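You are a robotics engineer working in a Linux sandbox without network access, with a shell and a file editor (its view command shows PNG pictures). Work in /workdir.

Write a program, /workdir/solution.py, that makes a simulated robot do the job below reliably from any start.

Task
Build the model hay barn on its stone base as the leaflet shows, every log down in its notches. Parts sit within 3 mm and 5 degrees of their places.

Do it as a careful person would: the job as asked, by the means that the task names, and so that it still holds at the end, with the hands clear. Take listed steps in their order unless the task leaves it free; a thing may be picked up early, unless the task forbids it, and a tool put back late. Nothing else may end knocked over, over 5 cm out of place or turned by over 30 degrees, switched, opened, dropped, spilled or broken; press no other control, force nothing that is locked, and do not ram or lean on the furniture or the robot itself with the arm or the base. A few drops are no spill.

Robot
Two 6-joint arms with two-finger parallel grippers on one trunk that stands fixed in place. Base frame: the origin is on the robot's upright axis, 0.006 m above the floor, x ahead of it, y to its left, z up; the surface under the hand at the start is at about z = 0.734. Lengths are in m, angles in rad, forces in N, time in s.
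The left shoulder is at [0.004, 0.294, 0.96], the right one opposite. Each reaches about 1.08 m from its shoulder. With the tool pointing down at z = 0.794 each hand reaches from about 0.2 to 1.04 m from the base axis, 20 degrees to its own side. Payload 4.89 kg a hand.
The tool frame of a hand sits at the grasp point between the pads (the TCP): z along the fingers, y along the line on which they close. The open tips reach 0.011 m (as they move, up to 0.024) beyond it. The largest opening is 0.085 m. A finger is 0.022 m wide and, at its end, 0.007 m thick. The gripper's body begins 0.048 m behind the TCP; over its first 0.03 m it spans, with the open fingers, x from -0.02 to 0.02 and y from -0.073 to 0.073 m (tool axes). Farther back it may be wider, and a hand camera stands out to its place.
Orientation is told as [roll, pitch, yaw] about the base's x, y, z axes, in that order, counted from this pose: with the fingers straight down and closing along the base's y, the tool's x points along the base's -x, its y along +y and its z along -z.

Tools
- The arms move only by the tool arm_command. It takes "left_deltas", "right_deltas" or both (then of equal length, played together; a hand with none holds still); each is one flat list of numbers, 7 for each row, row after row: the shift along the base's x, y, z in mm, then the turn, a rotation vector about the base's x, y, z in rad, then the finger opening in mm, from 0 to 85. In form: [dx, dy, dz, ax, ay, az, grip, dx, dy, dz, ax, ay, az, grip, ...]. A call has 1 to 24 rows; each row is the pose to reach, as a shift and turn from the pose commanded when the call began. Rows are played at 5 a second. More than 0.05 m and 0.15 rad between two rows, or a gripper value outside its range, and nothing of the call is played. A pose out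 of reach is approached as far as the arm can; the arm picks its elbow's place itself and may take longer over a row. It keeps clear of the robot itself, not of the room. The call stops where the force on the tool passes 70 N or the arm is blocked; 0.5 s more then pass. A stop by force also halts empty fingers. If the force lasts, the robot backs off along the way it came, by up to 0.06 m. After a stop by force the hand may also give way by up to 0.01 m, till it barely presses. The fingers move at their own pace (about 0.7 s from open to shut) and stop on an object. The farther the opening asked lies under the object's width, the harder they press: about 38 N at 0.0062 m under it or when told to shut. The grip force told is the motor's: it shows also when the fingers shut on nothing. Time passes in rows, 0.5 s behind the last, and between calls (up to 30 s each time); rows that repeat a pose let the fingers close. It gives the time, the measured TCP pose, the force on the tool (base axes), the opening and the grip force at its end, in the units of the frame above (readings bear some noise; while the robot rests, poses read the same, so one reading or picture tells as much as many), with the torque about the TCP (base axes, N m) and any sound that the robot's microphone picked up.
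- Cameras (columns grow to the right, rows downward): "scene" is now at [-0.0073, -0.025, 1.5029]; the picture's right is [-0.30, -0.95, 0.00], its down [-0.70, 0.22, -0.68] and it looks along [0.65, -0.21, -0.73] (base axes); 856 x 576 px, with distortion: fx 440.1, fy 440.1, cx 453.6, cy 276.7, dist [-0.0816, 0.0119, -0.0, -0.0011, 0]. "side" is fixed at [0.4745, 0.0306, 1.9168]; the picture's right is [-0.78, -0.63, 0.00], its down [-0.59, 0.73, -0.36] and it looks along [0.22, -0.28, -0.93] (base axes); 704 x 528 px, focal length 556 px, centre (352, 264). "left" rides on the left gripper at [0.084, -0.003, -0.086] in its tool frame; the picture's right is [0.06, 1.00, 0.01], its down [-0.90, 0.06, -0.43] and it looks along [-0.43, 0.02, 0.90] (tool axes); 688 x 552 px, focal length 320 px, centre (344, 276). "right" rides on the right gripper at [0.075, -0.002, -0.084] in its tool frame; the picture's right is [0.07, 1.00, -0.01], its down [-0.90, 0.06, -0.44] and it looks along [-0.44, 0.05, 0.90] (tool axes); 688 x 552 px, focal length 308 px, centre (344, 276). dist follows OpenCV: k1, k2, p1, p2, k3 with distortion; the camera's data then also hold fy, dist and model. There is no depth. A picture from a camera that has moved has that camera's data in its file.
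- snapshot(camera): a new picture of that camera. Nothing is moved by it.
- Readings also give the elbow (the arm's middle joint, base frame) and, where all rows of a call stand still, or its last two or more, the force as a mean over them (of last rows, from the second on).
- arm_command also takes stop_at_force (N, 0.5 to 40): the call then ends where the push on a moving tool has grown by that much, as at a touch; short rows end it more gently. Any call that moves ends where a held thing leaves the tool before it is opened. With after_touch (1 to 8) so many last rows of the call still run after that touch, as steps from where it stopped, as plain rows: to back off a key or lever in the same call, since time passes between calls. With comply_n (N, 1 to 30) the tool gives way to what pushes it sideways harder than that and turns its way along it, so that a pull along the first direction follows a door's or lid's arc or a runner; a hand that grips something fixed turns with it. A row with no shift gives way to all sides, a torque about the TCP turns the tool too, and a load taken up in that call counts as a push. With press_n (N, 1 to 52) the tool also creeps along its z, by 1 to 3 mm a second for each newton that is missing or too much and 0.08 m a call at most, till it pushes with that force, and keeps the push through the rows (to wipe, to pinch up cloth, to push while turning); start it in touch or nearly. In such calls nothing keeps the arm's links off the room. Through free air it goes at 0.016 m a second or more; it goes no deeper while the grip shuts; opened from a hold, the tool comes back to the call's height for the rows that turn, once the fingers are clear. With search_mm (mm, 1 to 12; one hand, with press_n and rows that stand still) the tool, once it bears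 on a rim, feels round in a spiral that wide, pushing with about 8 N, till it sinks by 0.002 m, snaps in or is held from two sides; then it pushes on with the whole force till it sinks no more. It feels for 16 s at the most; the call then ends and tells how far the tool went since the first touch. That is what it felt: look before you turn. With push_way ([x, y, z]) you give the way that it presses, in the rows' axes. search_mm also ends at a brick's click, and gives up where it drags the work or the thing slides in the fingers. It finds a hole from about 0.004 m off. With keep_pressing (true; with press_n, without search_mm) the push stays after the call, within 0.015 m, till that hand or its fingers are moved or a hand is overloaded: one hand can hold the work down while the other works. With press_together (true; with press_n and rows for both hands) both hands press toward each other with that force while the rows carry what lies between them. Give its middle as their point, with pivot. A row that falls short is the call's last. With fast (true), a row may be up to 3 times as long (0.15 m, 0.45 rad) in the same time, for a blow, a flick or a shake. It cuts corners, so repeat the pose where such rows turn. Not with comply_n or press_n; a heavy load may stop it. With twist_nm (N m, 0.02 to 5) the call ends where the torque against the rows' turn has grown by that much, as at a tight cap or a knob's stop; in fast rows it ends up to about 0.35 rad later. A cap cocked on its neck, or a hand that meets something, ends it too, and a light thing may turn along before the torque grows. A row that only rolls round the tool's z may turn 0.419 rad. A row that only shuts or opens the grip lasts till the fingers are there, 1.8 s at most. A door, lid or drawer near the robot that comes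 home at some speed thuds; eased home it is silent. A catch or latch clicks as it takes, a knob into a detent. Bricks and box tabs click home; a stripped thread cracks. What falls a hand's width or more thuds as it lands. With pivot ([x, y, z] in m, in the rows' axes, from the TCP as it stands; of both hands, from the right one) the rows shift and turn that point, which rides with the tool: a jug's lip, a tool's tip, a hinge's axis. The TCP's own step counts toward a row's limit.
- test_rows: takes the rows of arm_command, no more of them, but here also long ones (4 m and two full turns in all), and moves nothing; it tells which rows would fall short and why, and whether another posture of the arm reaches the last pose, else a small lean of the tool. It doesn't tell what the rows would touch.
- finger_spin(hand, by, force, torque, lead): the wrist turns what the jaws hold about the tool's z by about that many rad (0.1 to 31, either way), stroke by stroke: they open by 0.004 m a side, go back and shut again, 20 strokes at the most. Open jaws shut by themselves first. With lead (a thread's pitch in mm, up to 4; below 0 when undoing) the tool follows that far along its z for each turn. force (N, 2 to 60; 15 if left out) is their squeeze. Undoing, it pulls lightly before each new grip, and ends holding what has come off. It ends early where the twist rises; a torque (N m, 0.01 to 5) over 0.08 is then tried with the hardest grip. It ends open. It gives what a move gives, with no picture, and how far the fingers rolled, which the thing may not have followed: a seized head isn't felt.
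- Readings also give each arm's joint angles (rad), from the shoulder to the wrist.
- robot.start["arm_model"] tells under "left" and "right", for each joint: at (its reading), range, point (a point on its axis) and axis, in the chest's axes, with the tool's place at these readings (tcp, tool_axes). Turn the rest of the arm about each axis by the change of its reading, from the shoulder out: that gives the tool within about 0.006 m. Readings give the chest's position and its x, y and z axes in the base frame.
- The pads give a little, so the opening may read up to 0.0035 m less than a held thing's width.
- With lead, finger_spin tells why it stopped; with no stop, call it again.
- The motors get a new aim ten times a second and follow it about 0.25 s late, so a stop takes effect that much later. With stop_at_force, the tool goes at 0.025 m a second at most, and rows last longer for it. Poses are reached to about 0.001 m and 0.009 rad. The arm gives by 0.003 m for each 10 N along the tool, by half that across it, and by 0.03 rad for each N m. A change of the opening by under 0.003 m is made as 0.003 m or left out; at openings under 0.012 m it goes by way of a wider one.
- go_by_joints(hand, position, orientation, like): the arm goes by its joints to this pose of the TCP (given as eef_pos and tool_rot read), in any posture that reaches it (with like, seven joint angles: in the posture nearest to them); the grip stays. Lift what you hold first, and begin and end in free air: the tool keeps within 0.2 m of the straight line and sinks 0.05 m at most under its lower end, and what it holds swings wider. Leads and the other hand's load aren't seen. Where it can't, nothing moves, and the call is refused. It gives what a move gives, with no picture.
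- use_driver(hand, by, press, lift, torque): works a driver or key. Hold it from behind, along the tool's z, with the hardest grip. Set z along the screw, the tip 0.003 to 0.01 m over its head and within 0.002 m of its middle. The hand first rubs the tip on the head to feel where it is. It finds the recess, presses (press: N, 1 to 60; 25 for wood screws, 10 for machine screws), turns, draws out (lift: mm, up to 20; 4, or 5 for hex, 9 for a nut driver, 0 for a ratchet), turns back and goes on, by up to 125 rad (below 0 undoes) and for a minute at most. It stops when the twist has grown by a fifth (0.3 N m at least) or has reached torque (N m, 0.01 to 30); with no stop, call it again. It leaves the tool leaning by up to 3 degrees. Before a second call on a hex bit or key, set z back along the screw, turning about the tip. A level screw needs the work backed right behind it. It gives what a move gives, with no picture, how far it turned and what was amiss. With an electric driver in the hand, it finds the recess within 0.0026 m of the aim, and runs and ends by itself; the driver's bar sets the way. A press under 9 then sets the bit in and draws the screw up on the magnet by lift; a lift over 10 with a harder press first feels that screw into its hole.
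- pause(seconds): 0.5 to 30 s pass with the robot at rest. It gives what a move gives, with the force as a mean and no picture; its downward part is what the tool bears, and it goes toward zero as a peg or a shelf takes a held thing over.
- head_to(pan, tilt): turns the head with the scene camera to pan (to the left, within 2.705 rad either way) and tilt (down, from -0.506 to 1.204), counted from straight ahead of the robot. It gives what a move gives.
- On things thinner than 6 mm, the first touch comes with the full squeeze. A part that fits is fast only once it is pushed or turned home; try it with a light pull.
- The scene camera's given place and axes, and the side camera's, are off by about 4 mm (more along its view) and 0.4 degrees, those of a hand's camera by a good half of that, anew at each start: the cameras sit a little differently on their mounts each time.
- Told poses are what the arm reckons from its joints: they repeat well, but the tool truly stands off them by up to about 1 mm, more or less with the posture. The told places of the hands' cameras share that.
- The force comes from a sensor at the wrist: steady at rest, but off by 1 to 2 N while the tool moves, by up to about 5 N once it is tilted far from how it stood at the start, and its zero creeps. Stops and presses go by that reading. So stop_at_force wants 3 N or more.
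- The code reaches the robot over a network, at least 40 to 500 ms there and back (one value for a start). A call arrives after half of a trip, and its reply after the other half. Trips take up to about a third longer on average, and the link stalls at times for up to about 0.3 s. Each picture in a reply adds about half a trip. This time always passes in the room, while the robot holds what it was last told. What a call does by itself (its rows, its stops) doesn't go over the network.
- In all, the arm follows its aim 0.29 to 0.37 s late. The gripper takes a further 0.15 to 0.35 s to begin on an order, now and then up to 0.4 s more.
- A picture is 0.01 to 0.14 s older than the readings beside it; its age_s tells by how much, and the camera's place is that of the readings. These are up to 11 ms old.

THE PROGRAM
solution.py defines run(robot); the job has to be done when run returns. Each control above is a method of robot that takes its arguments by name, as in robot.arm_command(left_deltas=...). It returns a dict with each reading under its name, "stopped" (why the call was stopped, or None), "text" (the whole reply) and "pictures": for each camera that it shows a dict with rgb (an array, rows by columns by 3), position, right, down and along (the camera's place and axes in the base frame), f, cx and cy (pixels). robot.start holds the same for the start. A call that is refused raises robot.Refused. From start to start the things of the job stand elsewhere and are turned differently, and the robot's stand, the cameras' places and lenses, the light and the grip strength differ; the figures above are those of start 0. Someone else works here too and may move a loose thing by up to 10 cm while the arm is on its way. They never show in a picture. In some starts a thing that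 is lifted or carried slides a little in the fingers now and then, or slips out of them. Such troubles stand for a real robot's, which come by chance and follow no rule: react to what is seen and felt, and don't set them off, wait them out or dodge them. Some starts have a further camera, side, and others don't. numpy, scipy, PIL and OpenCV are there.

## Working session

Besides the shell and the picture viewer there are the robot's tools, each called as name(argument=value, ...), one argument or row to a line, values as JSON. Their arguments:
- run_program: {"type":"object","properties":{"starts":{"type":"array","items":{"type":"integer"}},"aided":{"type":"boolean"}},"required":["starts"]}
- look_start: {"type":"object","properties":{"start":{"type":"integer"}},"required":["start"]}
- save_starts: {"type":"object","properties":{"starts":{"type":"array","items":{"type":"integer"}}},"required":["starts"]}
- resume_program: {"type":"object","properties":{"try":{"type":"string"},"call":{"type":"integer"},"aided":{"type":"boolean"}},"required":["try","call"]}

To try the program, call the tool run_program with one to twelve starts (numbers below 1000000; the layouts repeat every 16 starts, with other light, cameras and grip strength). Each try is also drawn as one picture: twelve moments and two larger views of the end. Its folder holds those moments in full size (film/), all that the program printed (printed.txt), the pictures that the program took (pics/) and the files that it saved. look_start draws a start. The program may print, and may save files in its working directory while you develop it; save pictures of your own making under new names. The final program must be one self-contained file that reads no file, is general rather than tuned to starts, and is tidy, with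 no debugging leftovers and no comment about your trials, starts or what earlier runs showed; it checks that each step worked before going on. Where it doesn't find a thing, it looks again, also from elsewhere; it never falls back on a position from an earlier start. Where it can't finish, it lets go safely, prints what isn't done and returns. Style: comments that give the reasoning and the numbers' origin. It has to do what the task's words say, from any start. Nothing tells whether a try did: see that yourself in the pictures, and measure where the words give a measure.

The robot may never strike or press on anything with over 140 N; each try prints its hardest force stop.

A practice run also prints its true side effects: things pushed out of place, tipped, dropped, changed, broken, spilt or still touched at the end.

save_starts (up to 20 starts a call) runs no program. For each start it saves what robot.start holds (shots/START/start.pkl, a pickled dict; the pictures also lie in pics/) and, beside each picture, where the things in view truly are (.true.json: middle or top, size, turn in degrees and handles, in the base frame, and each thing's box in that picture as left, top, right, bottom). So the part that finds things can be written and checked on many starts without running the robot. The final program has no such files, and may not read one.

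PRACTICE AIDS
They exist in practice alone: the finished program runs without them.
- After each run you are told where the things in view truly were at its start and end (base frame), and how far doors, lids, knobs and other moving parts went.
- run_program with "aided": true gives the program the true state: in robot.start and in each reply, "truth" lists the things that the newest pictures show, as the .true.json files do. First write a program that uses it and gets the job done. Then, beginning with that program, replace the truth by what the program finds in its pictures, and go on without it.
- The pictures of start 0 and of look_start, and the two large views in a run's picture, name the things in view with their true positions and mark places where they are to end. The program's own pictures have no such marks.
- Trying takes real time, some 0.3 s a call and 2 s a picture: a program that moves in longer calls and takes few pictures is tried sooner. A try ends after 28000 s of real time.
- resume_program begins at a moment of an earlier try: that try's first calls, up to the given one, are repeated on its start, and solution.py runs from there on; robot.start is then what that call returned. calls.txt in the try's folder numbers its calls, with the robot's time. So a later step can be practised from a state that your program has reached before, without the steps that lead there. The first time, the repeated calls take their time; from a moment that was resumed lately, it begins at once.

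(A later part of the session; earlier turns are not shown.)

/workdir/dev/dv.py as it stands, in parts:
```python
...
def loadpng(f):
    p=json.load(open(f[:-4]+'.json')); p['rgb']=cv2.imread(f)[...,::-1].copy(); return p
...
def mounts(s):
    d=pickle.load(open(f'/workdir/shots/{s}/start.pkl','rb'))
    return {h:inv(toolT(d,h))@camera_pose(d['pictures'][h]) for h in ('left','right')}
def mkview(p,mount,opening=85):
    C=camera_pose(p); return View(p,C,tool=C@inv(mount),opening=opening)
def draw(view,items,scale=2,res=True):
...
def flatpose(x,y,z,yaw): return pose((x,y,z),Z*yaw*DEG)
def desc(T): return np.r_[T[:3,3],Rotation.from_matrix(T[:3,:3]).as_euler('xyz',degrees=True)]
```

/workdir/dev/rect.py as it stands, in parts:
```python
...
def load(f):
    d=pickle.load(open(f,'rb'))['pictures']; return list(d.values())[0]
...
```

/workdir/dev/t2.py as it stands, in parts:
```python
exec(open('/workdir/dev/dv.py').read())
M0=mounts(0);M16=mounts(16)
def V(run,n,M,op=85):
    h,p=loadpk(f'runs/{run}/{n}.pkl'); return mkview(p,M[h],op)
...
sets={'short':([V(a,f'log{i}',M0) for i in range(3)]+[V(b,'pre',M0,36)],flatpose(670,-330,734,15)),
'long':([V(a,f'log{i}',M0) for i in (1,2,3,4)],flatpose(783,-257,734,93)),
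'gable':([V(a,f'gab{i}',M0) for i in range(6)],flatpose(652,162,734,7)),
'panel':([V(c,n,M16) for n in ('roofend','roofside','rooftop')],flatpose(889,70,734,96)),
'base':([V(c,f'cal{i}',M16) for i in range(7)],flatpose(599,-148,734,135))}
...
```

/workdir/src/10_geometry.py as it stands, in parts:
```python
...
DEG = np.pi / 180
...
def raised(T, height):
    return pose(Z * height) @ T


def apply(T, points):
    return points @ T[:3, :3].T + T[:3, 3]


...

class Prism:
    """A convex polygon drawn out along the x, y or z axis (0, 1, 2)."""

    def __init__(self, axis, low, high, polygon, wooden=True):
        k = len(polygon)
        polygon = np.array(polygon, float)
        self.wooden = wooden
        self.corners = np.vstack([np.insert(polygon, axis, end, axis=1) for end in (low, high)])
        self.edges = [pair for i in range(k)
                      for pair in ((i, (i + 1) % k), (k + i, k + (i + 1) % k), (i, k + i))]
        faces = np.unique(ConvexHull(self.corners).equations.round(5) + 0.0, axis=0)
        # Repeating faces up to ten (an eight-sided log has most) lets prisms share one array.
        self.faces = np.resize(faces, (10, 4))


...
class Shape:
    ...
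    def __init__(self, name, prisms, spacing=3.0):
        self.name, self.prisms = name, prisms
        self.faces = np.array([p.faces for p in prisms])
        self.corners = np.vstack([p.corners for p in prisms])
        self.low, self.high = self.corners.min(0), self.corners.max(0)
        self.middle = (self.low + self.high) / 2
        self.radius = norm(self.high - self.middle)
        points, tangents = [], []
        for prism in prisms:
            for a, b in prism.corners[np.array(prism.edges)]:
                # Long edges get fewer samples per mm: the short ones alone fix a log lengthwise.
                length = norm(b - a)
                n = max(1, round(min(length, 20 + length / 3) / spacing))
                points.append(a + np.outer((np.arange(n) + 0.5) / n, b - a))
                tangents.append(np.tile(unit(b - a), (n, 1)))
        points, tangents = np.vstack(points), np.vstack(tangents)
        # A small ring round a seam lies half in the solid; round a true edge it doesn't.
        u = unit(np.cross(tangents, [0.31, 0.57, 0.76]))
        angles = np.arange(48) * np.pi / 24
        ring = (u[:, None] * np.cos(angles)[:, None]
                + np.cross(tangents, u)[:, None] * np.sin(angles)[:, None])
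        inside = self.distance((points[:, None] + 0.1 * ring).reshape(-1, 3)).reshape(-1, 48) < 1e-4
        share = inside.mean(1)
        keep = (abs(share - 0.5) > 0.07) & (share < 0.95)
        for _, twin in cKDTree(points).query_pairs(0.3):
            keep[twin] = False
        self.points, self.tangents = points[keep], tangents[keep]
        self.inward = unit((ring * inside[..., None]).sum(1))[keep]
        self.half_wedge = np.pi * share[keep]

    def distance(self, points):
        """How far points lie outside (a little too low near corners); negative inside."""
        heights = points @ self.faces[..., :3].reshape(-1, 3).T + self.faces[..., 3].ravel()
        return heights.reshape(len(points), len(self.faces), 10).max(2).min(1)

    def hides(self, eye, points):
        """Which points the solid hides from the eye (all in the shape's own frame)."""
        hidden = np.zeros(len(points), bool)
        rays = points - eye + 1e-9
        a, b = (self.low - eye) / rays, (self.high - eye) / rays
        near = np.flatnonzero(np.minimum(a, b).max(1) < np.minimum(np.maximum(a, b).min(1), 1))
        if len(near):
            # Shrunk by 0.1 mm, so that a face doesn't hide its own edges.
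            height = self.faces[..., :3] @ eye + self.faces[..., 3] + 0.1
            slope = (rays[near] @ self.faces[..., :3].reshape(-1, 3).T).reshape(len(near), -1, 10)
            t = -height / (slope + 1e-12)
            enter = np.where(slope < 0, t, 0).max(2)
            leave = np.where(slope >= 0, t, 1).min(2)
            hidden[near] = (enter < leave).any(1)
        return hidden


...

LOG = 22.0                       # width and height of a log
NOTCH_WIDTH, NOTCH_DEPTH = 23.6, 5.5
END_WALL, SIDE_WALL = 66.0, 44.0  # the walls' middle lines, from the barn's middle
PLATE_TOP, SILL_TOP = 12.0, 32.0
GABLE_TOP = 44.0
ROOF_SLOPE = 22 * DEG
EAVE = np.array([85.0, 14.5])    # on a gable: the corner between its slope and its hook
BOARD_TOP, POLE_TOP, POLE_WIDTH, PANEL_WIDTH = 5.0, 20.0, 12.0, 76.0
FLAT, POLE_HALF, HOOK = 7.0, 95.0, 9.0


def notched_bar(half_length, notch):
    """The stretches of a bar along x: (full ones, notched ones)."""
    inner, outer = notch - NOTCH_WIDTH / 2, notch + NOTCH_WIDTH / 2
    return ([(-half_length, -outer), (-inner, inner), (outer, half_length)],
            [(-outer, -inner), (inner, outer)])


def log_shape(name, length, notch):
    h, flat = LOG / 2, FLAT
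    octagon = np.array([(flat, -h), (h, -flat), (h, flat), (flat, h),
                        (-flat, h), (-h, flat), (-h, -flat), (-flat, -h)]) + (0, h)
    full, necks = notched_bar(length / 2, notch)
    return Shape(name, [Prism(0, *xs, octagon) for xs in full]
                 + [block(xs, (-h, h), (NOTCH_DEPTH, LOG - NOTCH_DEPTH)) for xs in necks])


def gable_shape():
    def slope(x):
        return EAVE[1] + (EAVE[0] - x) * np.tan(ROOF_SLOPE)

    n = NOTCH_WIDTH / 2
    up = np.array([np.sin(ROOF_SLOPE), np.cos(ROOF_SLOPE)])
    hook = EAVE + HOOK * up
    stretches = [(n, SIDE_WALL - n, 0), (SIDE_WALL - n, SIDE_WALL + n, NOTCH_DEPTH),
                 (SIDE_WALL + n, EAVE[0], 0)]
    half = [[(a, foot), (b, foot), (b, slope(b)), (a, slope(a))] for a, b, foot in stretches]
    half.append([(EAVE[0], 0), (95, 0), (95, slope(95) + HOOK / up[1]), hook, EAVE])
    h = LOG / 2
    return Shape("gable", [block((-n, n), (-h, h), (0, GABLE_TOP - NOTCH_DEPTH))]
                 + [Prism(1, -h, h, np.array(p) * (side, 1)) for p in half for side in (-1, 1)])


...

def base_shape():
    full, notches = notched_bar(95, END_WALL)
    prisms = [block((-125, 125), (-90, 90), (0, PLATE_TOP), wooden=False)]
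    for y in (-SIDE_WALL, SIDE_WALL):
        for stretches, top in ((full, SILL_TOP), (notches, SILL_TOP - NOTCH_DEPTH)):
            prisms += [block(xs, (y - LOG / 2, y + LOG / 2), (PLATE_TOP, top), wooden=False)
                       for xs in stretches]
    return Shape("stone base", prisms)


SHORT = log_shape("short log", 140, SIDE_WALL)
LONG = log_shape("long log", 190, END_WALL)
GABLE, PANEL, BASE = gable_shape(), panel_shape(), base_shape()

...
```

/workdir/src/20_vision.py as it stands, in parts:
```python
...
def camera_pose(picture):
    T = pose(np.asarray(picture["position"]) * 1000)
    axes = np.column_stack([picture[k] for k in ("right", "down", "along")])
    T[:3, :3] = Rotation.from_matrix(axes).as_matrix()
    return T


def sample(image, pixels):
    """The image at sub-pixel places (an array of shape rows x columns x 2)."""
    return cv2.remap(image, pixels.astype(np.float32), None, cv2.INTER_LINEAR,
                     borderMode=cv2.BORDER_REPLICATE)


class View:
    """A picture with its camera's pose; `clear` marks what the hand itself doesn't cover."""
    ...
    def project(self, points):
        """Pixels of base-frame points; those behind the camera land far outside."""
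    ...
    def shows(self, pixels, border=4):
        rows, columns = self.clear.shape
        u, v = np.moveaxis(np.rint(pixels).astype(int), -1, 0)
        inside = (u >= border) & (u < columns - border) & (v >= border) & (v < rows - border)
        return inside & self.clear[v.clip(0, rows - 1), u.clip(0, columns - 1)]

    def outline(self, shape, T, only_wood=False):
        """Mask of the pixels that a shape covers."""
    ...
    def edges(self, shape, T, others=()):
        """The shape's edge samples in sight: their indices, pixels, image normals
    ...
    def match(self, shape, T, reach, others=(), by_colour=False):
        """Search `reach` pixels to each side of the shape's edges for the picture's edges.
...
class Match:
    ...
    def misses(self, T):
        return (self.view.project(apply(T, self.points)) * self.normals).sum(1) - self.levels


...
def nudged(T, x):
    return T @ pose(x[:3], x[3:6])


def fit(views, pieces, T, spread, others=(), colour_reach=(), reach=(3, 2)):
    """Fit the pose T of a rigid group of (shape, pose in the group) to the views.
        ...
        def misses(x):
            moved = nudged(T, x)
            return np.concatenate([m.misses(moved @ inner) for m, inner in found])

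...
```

View /workdir/v/a.png

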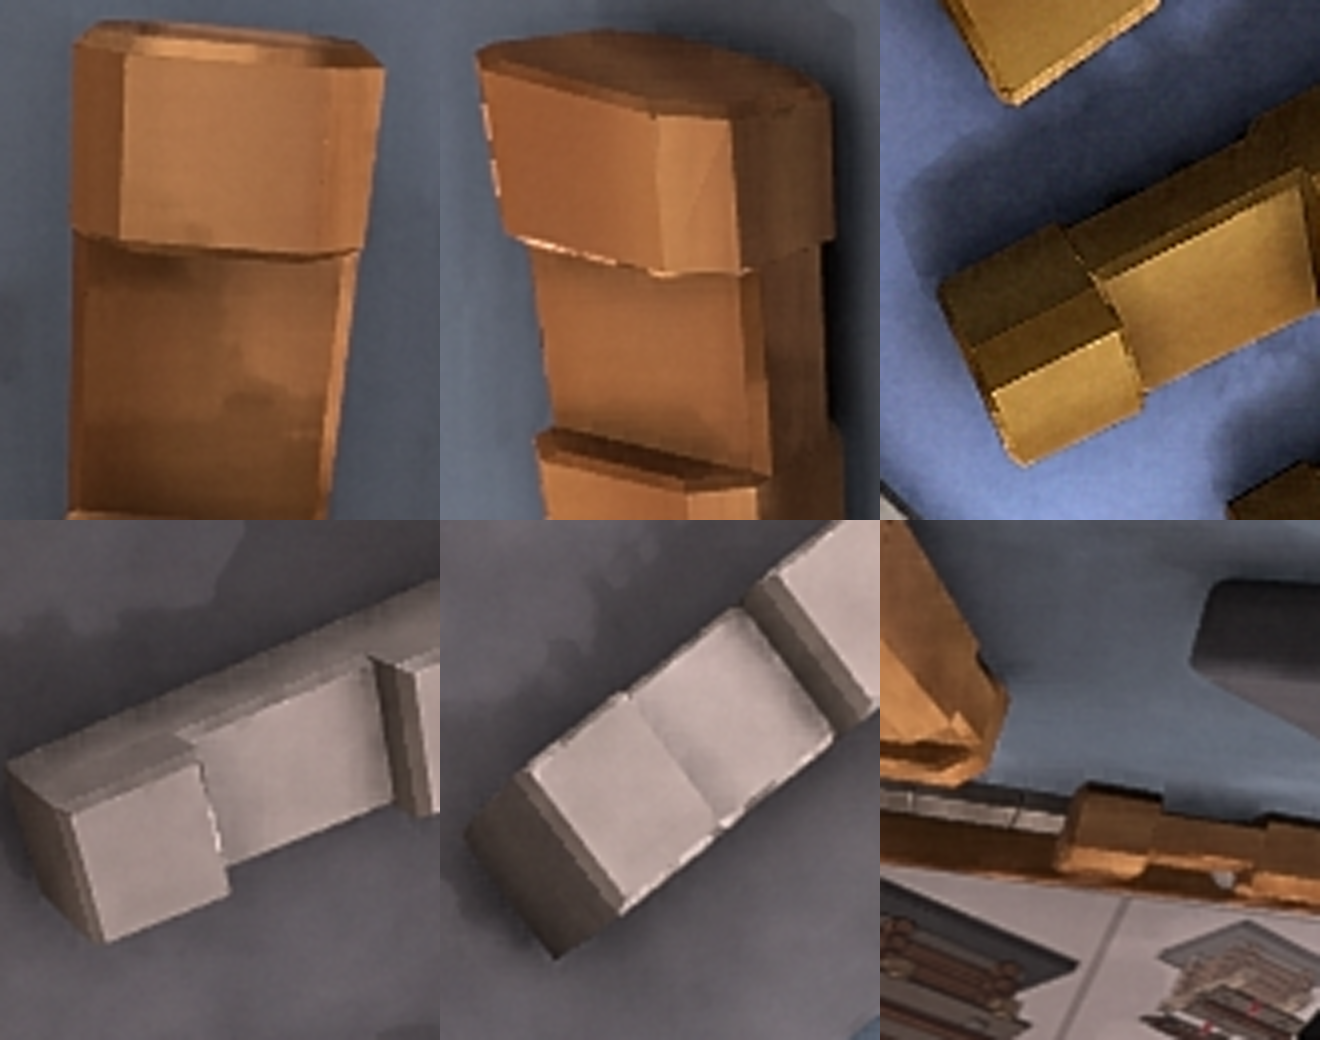

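```bash
cd /workdir; python3 - <<'E'
s=open('src/10_geometry.py').read()
a=s.index('class Prism:');b=s.index('        self.low, self.high =')
s=s[:a]+'''class Convex:
    """The convex hull of some corners, with its faces' planes and its plain edges."""

    def __init__(self, corners, wooden=True):
        self.corners, self.wooden = np.array(corners, float), wooden
        hull = ConvexHull(self.corners)
        self.faces = np.unique(hull.equations.round(5) + 0.0, axis=0)
        normals = hull.equations[:, :3]
        self.edges = [np.delete(hull.simplices[i], k)
                      for (i, k), j in np.ndenumerate(hull.neighbors)
                      if i < j and normals[i] @ normals[j] < np.cos(20 * DEG)]


def prism(axis, ends, polygon, wooden=True):
    """A convex polygon drawn out along the x, y or z axis (0, 1, 2)."""
    return Convex(np.vstack([np.insert(np.array(polygon, float), axis, end, axis=1)
                             for end in ends]), wooden)


def block(xs, ys, zs, wooden=True):
    return Convex(list(itertools.product(xs, ys, zs)), wooden)


class Shape:
    """A union of convex solids, with sample points along the edges that the union really has."""

    def __init__(self, name, solids, spacing=3.0):
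        self.name, self.solids = name, solids
        most = max(len(s.faces) for s in solids)
        self.faces = np.array([np.resize(s.faces, (most, 4)) for s in solids])
        self.corners = np.vstack([s.corners for s in solids])
'''+s[b:]
s=s.replace('''        for prism in prisms:
            for a, b in prism.corners[np.array(prism.edges)]:''','''        for solid in solids:
            for a, b in solid.corners[np.array(solid.edges)]:''')
s=s.replace("n = max(1, round(min(length, 20 + length / 3) / spacing))","n = int(min(length, 20 + length / 3) / spacing)")
s=s.replace("len(self.faces), 10)","*self.faces.shape[:2])").replace("reshape(len(near), -1, 10)","reshape(-1, *height.shape)")
a=s.index('LOG = 22.0');b=s.index('def gable_shape')
s=s[:a]+'''LOG = 22.0                       # width and height of a log
NOTCH_WIDTH, NOTCH_DEPTH = 23.0, 5.5
END_WALL, SIDE_WALL = 66.0, 44.0  # the walls' middle lines, from the barn's middle
PLATE_TOP, SILL_TOP = 15.0, 32.2
GABLE_TOP = 44.2
ROOF_SLOPE = 22 * DEG
EAVE = np.array([85.0, 14.5])    # on a gable: the corner between its slope and its hook
BOARD_TOP, POLE_TOP, POLE_WIDTH, PANEL_WIDTH = 6.0, 20.0, 12.0, 76.0
FLAT, POLE_HALF, HOOK, BX, BZ, NC, EF, SW, NW, PR = 7.0, 100.0, 9.0, 1.2, 1.2, 1.2, 4.0, 11.0, 11.0, 0.3


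def notched_bar(half_length, notch):
    """The stretches of a bar along x: (full ones, notched ones)."""
    inner, outer = notch - NOTCH_WIDTH / 2, notch + NOTCH_WIDTH / 2
    return ([(-half_length, -outer), (-inner, inner), (outer, half_length)],
            [(-outer, -inner), (inner, outer)])


def log_shape(name, length, notch):
    def octagon(x, half_height, cut, w=LOG / 2):
        return [(x, i * y, LOG / 2 + j * z) for i in (-1, 1) for j in (-1, 1)
                for y, z in ((w, half_height - cut), (w - cut, half_height))]

    h = LOG / 2
    full, necks = notched_bar(length / 2, notch)
    return Shape(name, [Convex(octagon(a, h - BZ, EF) + octagon(a + BX, h, h - FLAT)
                               + octagon(b - BX, h, h - FLAT) + octagon(b, h - BZ, EF)) for a, b in full]
                 + [Convex(octagon(a, h - NOTCH_DEPTH, NC, NW) + octagon(b, h - NOTCH_DEPTH, NC, NW))
                    for a, b in necks])


'''+s[b:]
s=s.replace("Prism(1, -h, h, np","prism(1, (-h, h), np")
a=s.index('def base_shape');b=s.index('SHORT = log_shape')
s=s[:a]+'''def base_shape():
    full, notches = notched_bar(95, END_WALL)
    solids = [block((-125 + PR, 125 - PR), (-90 + PR, 90 - PR), (0, PLATE_TOP), wooden=False)]
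    for y in (-SIDE_WALL, SIDE_WALL):
        ys = (y - SW, y + SW)
        solids += [prism(1, ys, [(a, PLATE_TOP), (a, SILL_TOP - BZ), (a + BX, SILL_TOP),
                                 (b - BX, SILL_TOP), (b, SILL_TOP - BZ), (b, PLATE_TOP)], wooden=False)
                   for a, b in full]
        solids += [block(xs, ys, (PLATE_TOP, SILL_TOP - NOTCH_DEPTH), wooden=False) for xs in notches]
    return Shape("stone base", solids)


'''+s[b:]
import re
s=re.sub(r'Prism\(0, (-\d+), (\d+), ',r'prism(0, (\1, \2), ',s).replace('prisms','solids')
open('src/10_geometry.py','w').write(s)
s=open('src/20_vision.py').read().replace('prisms','solids').replace('prism','solid');open('src/20_vision.py','w').write(s)
E
cat > dev/t4.py <<'E'
__name__='x'
exec(open('/workdir/dev/t2.py').read())
G=globals()
def cost(shape,vs,Ts):
    c=[]
    for v,T in zip(vs,Ts):
        F,s=fit([v],[(shape,np.eye(4))],T,[5,5,5,.02,.02,.05],reach=(3,2,2))
        m=v.match(shape,F,2);r=m.misses(F);w=np.minimum(4*m.weight,1)
        c.append(1-np.mean(w/(1+(r/.5)**2)))
    return np.mean(c)
def tune(mk,vs,T,params,col):
    sh=mk()
    Ts=[fit([v],[(sh,np.eye(4))],t,[5,5,5,.01,.01,.05],colour_reach=(8,4) if col else (),reach=(3,3,2) if col else (10,8,5,3,2,2))[0] for v,t in zip(vs,T)]
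    for rnd in range(2):
        for k,vals in params.items():
            cs=[]
            for x in vals: G[k]=x; cs.append(cost(mk(),vs,Ts))
            G[k]=vals[int(np.argmin(cs))]
            if rnd: print(k,G[k],vals,np.round(np.array(cs)*100,1))
    for v,t,t0 in zip(vs,Ts,T): F,s=fit([v],[(mk(),np.eye(4))],t,[5,5,5,.02,.02,.05],reach=(3,2,2));print('   ',desc(inv(t0)@F),round(s,2))
vs,T=sets['short']
tune(lambda:log_shape('s',140,SIDE_WALL),vs+[V(b,'held',M0,22),V(a,'gab2',M0),V(a,'gab3',M0)],[T]*4+[raised(T,39)]+[flatpose(741,115,734,4)]*2,dict(NOTCH_WIDTH=[22.4,22.8,23.2,23.6,24],BX=[.6,.9,1.2,1.5,2],BZ=[.6,.9,1.2,1.5,2],NC=[.6,.9,1.2,1.5,2],NW=[10.6,10.8,11],FLAT=[6.6,7,7.4],EF=[3,3.5,4],NOTCH_DEPTH=[5,5.25,5.5,5.75],SIDE_WALL=[43.5,44,44.5]),True)
vs,T=sets['base']
tune(base_shape,vs+[V(a,f'base{i}',M0) for i in range(3)],[T]*10,dict(PLATE_TOP=[13,14,15,16,17],SW=[10.6,10.8,11],PR=[0,.2,.4,.6,.9],END_WALL=[65.5,66,66.5],BX=[.6,.9,1.2,1.5,2],BZ=[.6,.9,1.2,1.5,2],NOTCH_WIDTH=[22.4,22.8,23.2,23.6,24],NOTCH_DEPTH=[5,5.25,5.5,5.75]),False)
vs,T=sets['panel']
tune(panel_shape,vs+[V(a,'roof0',M0)],[T]*3+[flatpose(907,70,734,96)],dict(BOARD_TOP=[4,5,6,7],POLE_WIDTH=[10,11,12,13],POLE_HALF=[98,99,99.5,100,101],POLE_TOP=[19,19.5,20]),True)
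vs,T=sets['gable']
EX,EZ=85,14.5
def mg():
    global EAVE; EAVE=np.array([EX,EZ]); return gable_shape()
tune(mg,vs,[T]*6,dict(EX=[84,84.5,85,85.5,86],EZ=[13.7,14.1,14.5,14.9],HOOK=[8,9,10,11],ROOF_SLOPE=[21.5*DEG,22*DEG,22.5*DEG],NOTCH_WIDTH=[22.4,22.8,23.2,23.6,24],NOTCH_DEPTH=[5,5.25,5.5,5.75]),True)
E
time python3 dev/t4.py
```

```text
NOTCH_WIDTH 22.8 [22.4, 22.8, 23.2, 23.6, 24] [24.7 22.3 22.9 23.9 27.2]
BX 0.9 [0.6, 0.9, 1.2, 1.5, 2] [24.9 22.3 25.8 29.2 31.6]
BZ 2 [0.6, 0.9, 1.2, 1.5, 2] [27.4 25.2 22.6 23.  22.3]
NC 0.9 [0.6, 0.9, 1.2, 1.5, 2] [23.1 22.3 23.4 26.9 34.4]
NW 11 [10.6, 10.8, 11] [33.  29.1 22.3]
FLAT 7 [6.6, 7, 7.4] [35.6 22.3 36.5]
EF 4 [3, 3.5, 4] [23.9 22.8 22.3]
NOTCH_DEPTH 5.5 [5, 5.25, 5.5, 5.75] [24.5 22.3 22.3 24.5]
SIDE_WALL 44 [43.5, 44, 44.5] [26.7 22.3 25.9]
    [ 0.78 -0.36 -0.92  0.32 -0.06 -0.21] 0.94
    [ 0.63 -0.89 -0.17 -0.12  0.17 -0.19] 0.93
    [ 0.72 -0.59  0.23  0.11  0.1  -0.24] 0.97
    [ 0.28 -0.52 -0.27  0.02  0.31 -0.23] 0.94
    [ 0.49 -0.21 -0.27  0.41  0.04 -0.2 ] 0.92
    [ 1.56  0.24 -0.28 -0.24 -0.11  0.61] 0.88
    [ 1.93  0.36 -1.03  0.2  -0.42  0.5 ] 0.84
PLATE_TOP 15 [13, 14, 15, 16, 17] [44.  38.4 34.7 35.6 40. ]
SW 10.6 [10.6, 10.8, 11] [33.8 34.7 38.4]
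PR 0.6 [0, 0.2, 0.4, 0.6, 0.9] [40.  37.6 35.  33.8 35.1]
END_WALL 66 [65.5, 66, 66.5] [38.5 33.8 37.8]
BX 0.9 [0.6, 0.9, 1.2, 1.5, 2] [37.6 33.8 36.9 39.9 42. ]
BZ 2 [0.6, 0.9, 1.2, 1.5, 2] [38.4 37.3 36.  35.6 33.8]
NOTCH_WIDTH 22.8 [22.4, 22.8, 23.2, 23.6, 24] [35.7 33.8 34.6 36.5 38.3]
NOTCH_DEPTH 5.5 [5, 5.25, 5.5, 5.75] [34.5 34.  33.8 34.2]
    [-2.37 -3.05 -2.66  0.14  0.02  0.52] 0.85
    [ 2.08 -3.15 -3.26  0.3   0.21  0.52] 0.93
    [ 3.35 -3.07 -1.3   0.34  0.23  0.57] 0.96
    [ 3.29  0.43 -3.32 -0.09  0.14  0.45] 0.86
    [ 3.24  2.37 -2.67  0.07  0.22  0.48] 0.89
    [-1.76  2.95 -2.85 -0.03 -0.04  0.52] 0.93
    [-2.98  3.   -1.48  0.07 -0.12  0.54] 0.94
    [ 0.14  0.31 -0.09  0.15  0.01  0.4 ] 0.86
    [-0.12  0.23 -0.44  0.5  -0.02  0.43] 0.89
    [ 0.52  0.02 -0.77  0.31 -0.01  0.42] 0.9
BOARD_TOP 7 [4, 5, 6, 7] [41.1 43.4 37.7 36.7]
POLE_WIDTH 11 [10, 11, 12, 13] [43.8 36.7 39.3 46.9]
POLE_HALF 101 [98, 99, 99.5, 100, 101] [40.5 39.4 37.5 37.2 36.7]
POLE_TOP 20 [19, 19.5, 20] [41.5 39.6 36.7]
    [ 2.21  0.28 -4.56 -0.34  0.06 -0.12] 0.96
    [ 1.18 -1.69 -4.08  0.65  0.24 -0.25] 0.78
    [ 0.03  0.83 -4.12 -0.19  0.16 -0.08] 0.83
    [ 2.2  -0.11 -1.62  0.04  0.11  0.14] 0.82
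EX 85 [84, 84.5, 85, 85.5, 86] [27.3 23.1 20.8 23.4 26.8]
EZ 14.1 [13.7, 14.1, 14.5, 14.9] [23.2 20.8 21.5 25.3]
HOOK 9 [8, 9, 10, 11] [25.3 20.8 22.3 28.4]
ROOF_SLOPE 0.3839724354387525 [0.3752457891787809, 0.3839724354387525, 0.39269908169872414] [23.7 20.8 23.8]
NOTCH_WIDTH 23.2 [22.4, 22.8, 23.2, 23.6, 24] [22.  21.2 20.8 21.1 21.9]
NOTCH_DEPTH 5.25 [5, 5.25, 5.5, 5.75] [21.  20.8 21.1 21.2]
    [ 1.17  0.4   0.24 -0.73  0.21 -0.09] 0.87
    [ 1.21 -0.24  0.5  -0.91  0.21 -0.24] 0.9
    [ 1.1   0.27  0.5  -0.41  0.16 -0.09] 0.96
    [ 0.88  0.21  0.81 -0.2   0.08 -0.06] 0.99
    [-0.77  1.67  0.91  0.12 -0.11 -0.06] 0.99
    [-0.89  1.63  0.3  -0.05 -0.4  -0.1 ] 0.99
real	0m39.160s
user	0m55.581s
sys	0m1.407s
```

```bash
cd /workdir; python3 - <<'E'
s=open('src/10_geometry.py').read()
s=s.replace("NOTCH_WIDTH, NOTCH_DEPTH = 23.0, 5.5","NOTCH_WIDTH, NOTCH_DEPTH = 22.9, 5.5").replace("[85.0, 14.5]","[85.0, 14.3]").replace("7.0, 100.0, 9.0, 1.2, 1.2, 1.2, 4.0, 11.0, 11.0, 0.3","7.0, 100.0, 9.0, 1.0, 1.7, 1.0, 4.0, 10.7, 11.0, 0.55")
open('src/10_geometry.py','w').write(s)
exec(open('/workdir/dev/dv.py').read())
tiles=[]
for s in (0,2,4,5,7,8,9,10,12,13,14,15):
    z=json.load(open(f'shots/{s}/pics/000_scene.true.json'))['things'][0]['foot_top_z'][0]*1000
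    xs=np.arange(1400,100,-4.);ys=np.arange(900,-1100,-4.)
    P=np.stack([*np.meshgrid(xs,ys,indexing='ij'),np.full((len(xs),len(ys)),z)],-1)
    p=loadpng(f'shots/{s}/pics/000_scene.png');v=View(p,camera_pose(p))
    im=np.ascontiguousarray(sample(v.rgb,v.project(P))[...,::-1].astype(np.uint8))
    for x in range(200,1400,200):
        for y in range(-1000,900,200): cv2.circle(im,((900-y)//4,(1400-x)//4),2 if y else 3,(0,255,255) if x!=1000 else (0,0,255),-1)
    cv2.putText(im,str(s),(5,20),0,.7,(0,255,0),2);tiles.append(im)
cv2.imwrite('v/a.png',np.vstack([np.hstack(tiles[i:i+3]) for i in range(0,12,3)]))
E
```

```text
(no output)
```

View /workdir/v/a.png

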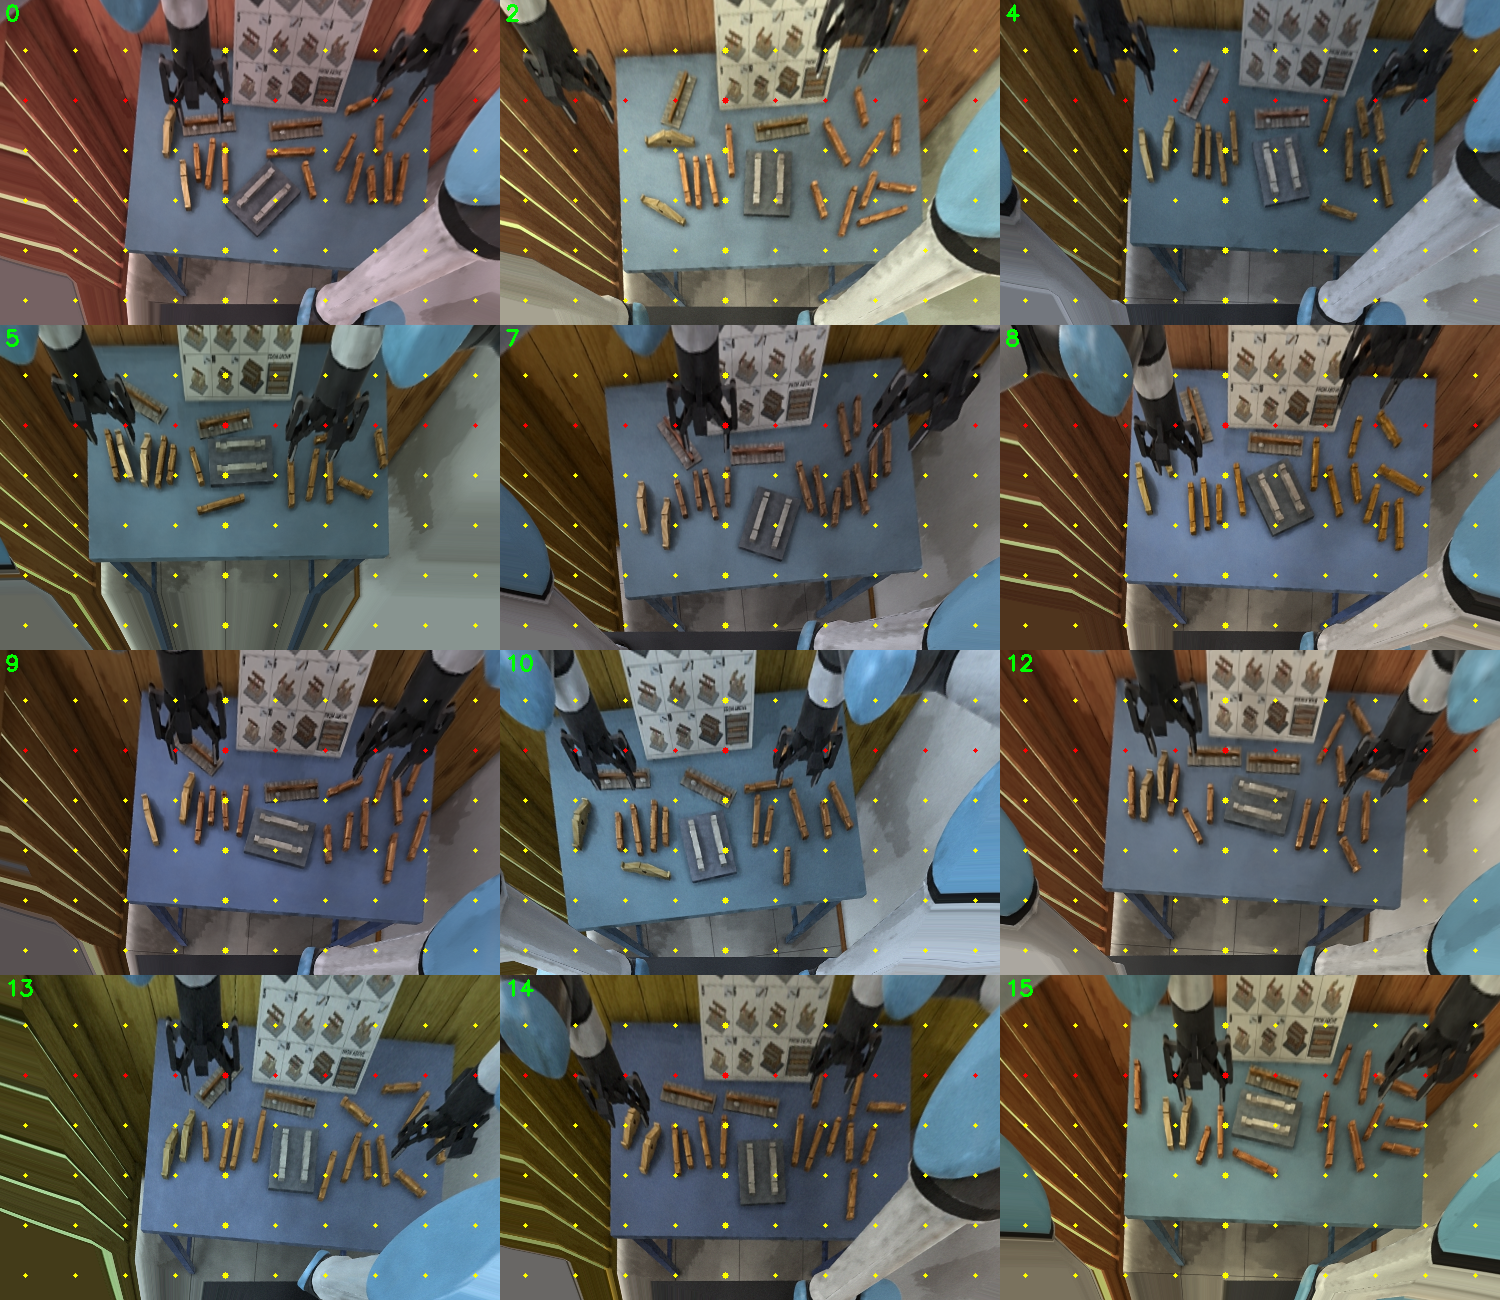

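save_starts(
  starts=[100,101,102,103,104,105,106,107,108,109,110,111,112,113,114,115],
)

```text
shots/100: start.pkl, pics/000_scene.true.json, pics/000_right.true.json, pics/000_left.true.json, pics/000_side.true.json
shots/101: start.pkl, pics/000_scene.true.json, pics/000_right.true.json, pics/000_left.true.json, pics/000_side.true.json
shots/102: start.pkl, pics/000_scene.true.json, pics/000_right.true.json, pics/000_left.true.json, pics/000_side.true.json
shots/103: start.pkl, pics/000_scene.true.json, pics/000_right.true.json, pics/000_left.true.json, pics/000_side.true.json
shots/104: start.pkl, pics/000_scene.true.json, pics/000_right.true.json, pics/000_left.true.json, pics/000_side.true.json
shots/105: start.pkl, pics/000_scene.true.json, pics/000_right.true.json, pics/000_left.true.json, pics/000_side.true.json
shots/106: start.pkl, pics/000_scene.true.json, pics/000_right.true.json, pics/000_left.true.json, pics/000_side.true.json
shots/107: start.pkl, pics/000_scene.true.json, pics/000_right.true.json, pics/000_left.true.json, pics/000_side.true.json
shots/108: start.pkl, pics/000_scene.true.json, pics/000_right.true.json, pics/000_left.true.json, pics/000_side.true.json
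shots/109: start.pkl, pics/000_scene.true.json, pics/000_right.true.json, pics/000_left.true.json, pics/000_side.true.json
shots/110: start.pkl, pics/000_scene.true.json, pics/000_right.true.json, pics/000_left.true.json, pics/000_side.true.json
shots/111: start.pkl, pics/000_scene.true.json, pics/000_right.true.json, pics/000_left.true.json, pics/000_side.true.json
shots/112: start.pkl, pics/000_scene.true.json, pics/000_right.true.json, pics/000_left.true.json, pics/000_side.true.json
shots/113: start.pkl, pics/000_scene.true.json, pics/000_right.true.json, pics/000_left.true.json, pics/000_side.true.json
shots/114: start.pkl, pics/000_scene.true.json, pics/000_right.true.json, pics/000_left.true.json, pics/000_side.true.json
shots/115: start.pkl, pics/000_scene.true.json, pics/000_right.true.json, pics/000_left.true.json, pics/000_side.true.json
```

```bash
cd /workdir; cat >> dev/dv.py <<'E'
SH={'short log':SHORT,'long log':LONG,'gable':GABLE,'roof panel':PANEL,'barn base':BASE}
def truth(s):
    th={}
    for f in glob.glob(f'/workdir/shots/{s}/pics/*.true.json'):
        for t in json.load(open(f))['things']: th[(t['name'],tuple(t['centre']))]=t
    return [(SH[t['name']],flatpose(t['centre'][0]*1000,t['centre'][1]*1000,t['foot_top_z'][0]*1000,t['yaw'])) for t in th.values()]
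STARTS=sorted(int(x) for x in os.listdir('/workdir/shots'))
E
cat > dev/t5.py <<'E'
exec(open('/workdir/dev/dv.py').read())
rows=[];ims=[]
for s in STARTS:
    M=mounts(s);th=truth(s)
    for h in ('left',):
        v=mkview(loadpng(f'shots/{s}/pics/000_{h}.png'),M[h])
        def reg(shapes,wood=False,er=7):
            m=np.zeros(v.clear.shape,bool)
            for sh,T in th:
                if sh in shapes: m|=v.outline(sh,T,wood)
            return (cv2.erode(m.astype(np.uint8),np.ones((er,er)))>0)&v.clear
        allm=cv2.dilate(reg(SH.values(),er=1).astype(np.uint8),np.ones((11,11)))>0
        ring=(cv2.dilate(reg([BASE,SHORT,LONG]).astype(np.uint8),np.ones((41,41)))>0)&~allm&(cv2.erode(v.clear.astype(np.uint8),np.ones((31,31)))>0)
        board=reg([PANEL])&~(cv2.dilate(reg([PANEL],True,1).astype(np.uint8),np.ones((7,7)))>0)
        def q(m,ps): return np.percentile(v.warmth[m],ps)*100 if m.sum()>10 else np.full(len(ps),np.nan)
        r=np.r_[s,q(ring,[50,90]),q(reg([BASE]),[30,90]),q(board,[50]),q(reg([PANEL],True,5),[50]),q(reg([GABLE]),[25,50]),q(reg([SHORT,LONG]),[20,50]),np.median(v.light[ring])]
        rows.append(r); ims.append(v.picture['rgb'][...,::-1])
rows=np.array(rows)
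print('start table50 table90 plate sill board pole gable25 gable50 log20 log50 light')
for r in rows: print(' '.join(f'{x:4.0f}' for x in r))
pick=[np.nanargmax(rows[:,1]),np.nanargmin(rows[:,8]),np.nanargmax(rows[:,5]),np.argmin(rows[:,11]),np.argmax(rows[:,11]),np.argmin(rows[:,10])]
cv2.imwrite('v/a.png',cv2.resize(np.vstack([np.hstack([ims[i] for i in pick[:3]]),np.hstack([ims[i] for i in pick[3:]])]),None,fx=.65,fy=.65,interpolation=cv2.INTER_AREA));print(rows[pick,0])
E
python3 dev/t5.py
```

```text
start table50 table90 plate sill board pole gable25 gable50 log20 log50 light
   0   -6   -4    1    6    9   30   16   18   27   29   90
   1  -20  -19  -11   -3   -1   23    8   10   18   19  106
   2   -4   -4    2    8   11   30   19   20   24   28  159
   3  -10   -9   -2    5    7   26   16   17   25   26   89
   4  -12  -11   -9   -2    0   16   13   14   18   20   97
   5  -11  -10   -6   -0    2   19    9   10   17   19  105
   6  -15  -14   -6    1    3   20   13   14   26   28  107
   7   -8   -7   -2    4    6   21   16   17   20   21  111
   8  -12  -10   -2    4    6   23   16   17   27   29  131
   9   -9   -8   -2    4    6   20   16   17   20   21  111
  10  -15  -14  -10   -2   -0   18   11   13   21   23  114
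  11   -5   -3    2    6   10   30   14   15   24   26   78
  12   -9   -7   -2    4    6   25   14   16   21   24  107
  13  -12  -10   -5    1    4   26   15   16   25   27   87
  14   -8   -7    1    7    9   30   21   22   26   27   88
  15   -8   -7   -1    6    8   31   15   16   28   30   97
  16  -14  -12   -5    2    4   23   14   16   29   31  136
  17  -11   -9   -1    5    7   25   16   17   27   29   99
  21  -12  -10   -2    3    5   21   12   14   21   22  107
  28  -10  -10   -5    1    3   23   12   13   19   21  151
  32   -6   -5    1    6    9   26   13   15   31   33  114
  37  -13  -11   -5    1    3   19   13   14   20   21   96
  53  -11   18  nan  nan  nan  nan  nan  nan   28   30  130
  69  -10   -9   -6    1    4   29   14   16   25   26  113
 100   -8   -7   -3    3    6   21   15   17   26   28  115
 101   -5   -4    1    7   11   33   16   18   27   29   77
 102   -2   -1    5   12   14   39   20   21   32   34   94
 103   -4   -2    1    8   10   29   19   20   26   27  114
 104  -10   -9   -4    3    5   24   15   16   22   24  108
 105  -16  -15   -7   -0    2   24   12   13   24   26  120
 106  -15  -14   -9   -2   -0   16    8    9   21   22  125
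 107   -8   -6   -0    6    9   32   21   22   32   34   89
 108  -11   -8   -2    4    8   30   16   17   28   30  107
 109   -7   -6    2    8    9   26   22   24   25   26  103
 110  -10   -8   -1    5    6   25   16   17   22   23   90
 111  -10   -9   -3    3    5   20   14   16   23   26  104
 112   -8   -7   -0    5    7   26   15   17   27   29   90
 113  -15  -14   -6    1    3   24   15   17   20   22  112
 114  -14  -13   -4    2    5   23   16   18   27   28  119
 115  -11  -10   -5    3    3   22   11   13   23   26   84
[102. 106. 102. 101.   2.   5.]
```

View /workdir/v/a.png

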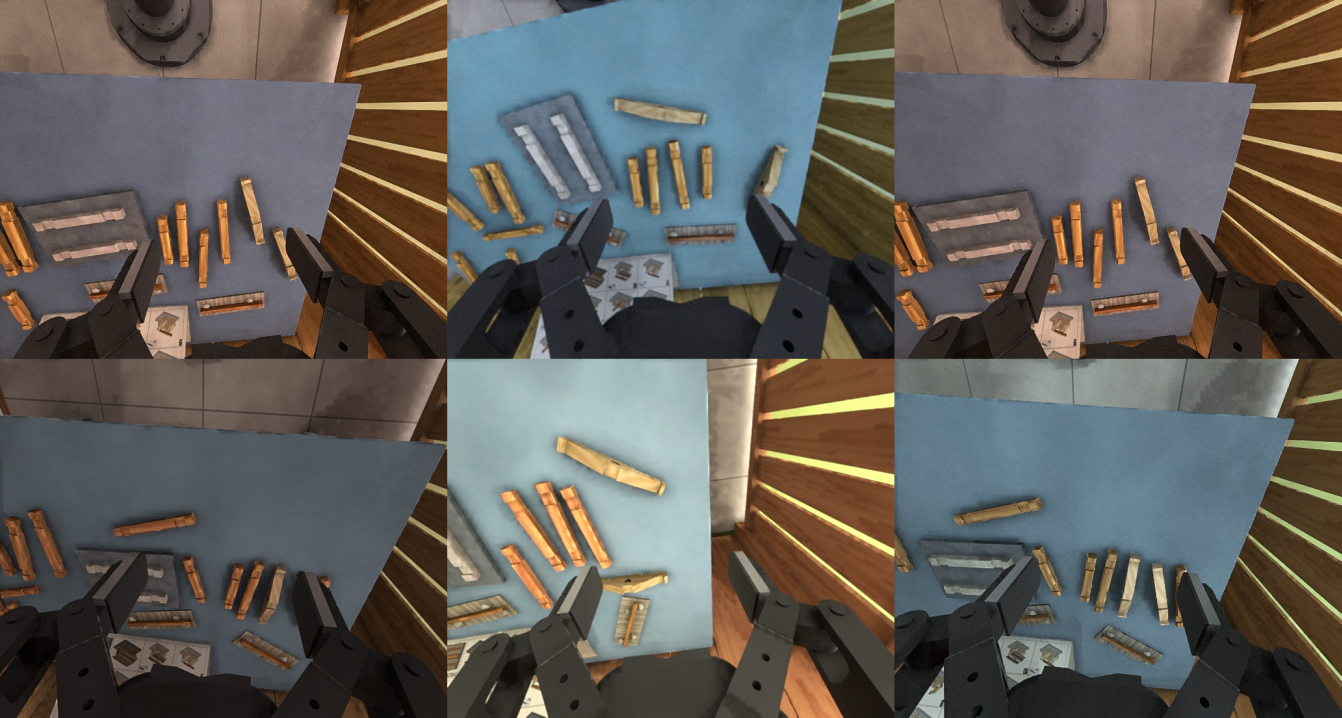

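```bash
cd /workdir; cat >> src/20_vision.py <<'E'


def best_of(view, pieces, T, moves, others=()):
    """Of the poses T @ move, the one whose edges lie best on the picture's.  This coarse
    search keeps `fit` from settling on a neighbouring, parallel edge."""
    soft = cv2.GaussianBlur(view.rgb, (0, 0), 1.2)
    scale = 0.4 * soft.mean(2, keepdims=True) + 12
    du, dv = (cv2.Sobel(soft, cv2.CV_32F, *order) / scale for order in ((1, 0), (0, 1)))
    poses = T @ np.asarray(moves)
    placed = [(shape, T @ inner) for shape, inner in pieces]
    score = np.zeros(len(poses))
    for i, (shape, inner) in enumerate(pieces):
        index, _, normals, _ = view.edges(*placed[i], [*others, *placed[:i], *placed[i + 1:]])
        if len(index):
            points = apply(inner, shape.points[index])
            pixels = view.project(points @ poses[:, :3, :3].transpose(0, 2, 1) + poses[:, None, :3, 3])
            across = sample(du, pixels) * normals[:, :1] + sample(dv, pixels) * normals[:, 1:]
            score += (np.tanh(norm(across, axis=2)) * view.shows(pixels)).sum(1)
    return poses[score.argmax()]


def grid(*ranges):
    """Small moves along and about x, y and z, each range given as (farthest, step)."""
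    axes = [np.arange(-far, far + step / 2, step) if far else [0.0] for far, step in ranges]
    return [nudged(np.eye(4), np.pad(x, (0, 6 - len(x)))) for x in itertools.product(*axes)]
E
cat > dev/t6.py <<'E'
exec(open('/workdir/dev/dv.py').read())
G=globals()
PA,PB,PT,PL,PW,PG=1.3,7.5,11.0,37.5,11.0,0.0
def pads(op=85.3):
    g=op/2
    return Shape('pads',[block((-PW,PW),(s*(g+PG),s*(g+PB)),(PT-PL,PT)) for s in (-1,1)],1.5)
def strips(op=85.3):
    g=op/2
    return Shape('pads',[block((PW-.3,PW+.01),(s*(g+PA),s*(g+PB)),(PT-PL,PT-3)) for s in (-1,1)],1.5)
data=[]
for s in STARTS:
    M=mounts(s);th=truth(s)
    for h in ('left','right'):
        p=loadpng(f'shots/{s}/pics/000_{h}.png');C=camera_pose(p);tool=C@inv(M[h]);v=mkview(p,M[h])
        ws=[(sh,inv(tool)@T) for sh,T in th if sh in (SHORT,LONG,GABLE)]
        F,sup=fit([v],ws,tool,[4,4,4,.006,.006,.006],colour_reach=(6,4,3),reach=())
        F,sup=fit([v],[(sh,inv(tool)@T) for sh,T in th],F,[4,4,4,.004,.004,.004],reach=(2,1.5))
        data.append((s,h,p,tool,inv(tool)@F,sup))
pickle.dump(data,open('dev/caldata.pkl','wb'))
e=np.array([desc(d[4]) for d in data]);print(e.mean(0),e.std(0),abs(e).max(0),np.percentile([d[5] for d in data],[0,10,50]))
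ims=[]
for s,h,p,tool,E,sup in data[:3]+data[32:34]+data[60:61]:
    v=View(p,camera_pose(p));P=pads()
    im=draw(v,[(P,tool@E)],3)
    for sg in (-1,1):
        c=(v.project(apply(tool,np.array([3,sg*45,-9])))*3).astype(int)
        ims.append(np.pad(im,((200,200),(200,200),(0,0)))[c[1]:c[1]+440,c[0]+40:c[0]+360])
cv2.imwrite('v/a.png',np.vstack([np.hstack(ims[i:i+4]) for i in (0,4,8)]))
E
time python3 dev/t6.py
```

```text
[ 0.87  0.73  0.32  0.   -0.04  0.01] [2.09 1.76 2.07 0.17 0.15 0.14] [10.8   7.09  5.91  0.61  0.44  0.48] [0.76 0.84 0.9 ]
real	0m21.961s
user	0m21.922s
sys	0m0.684s
```

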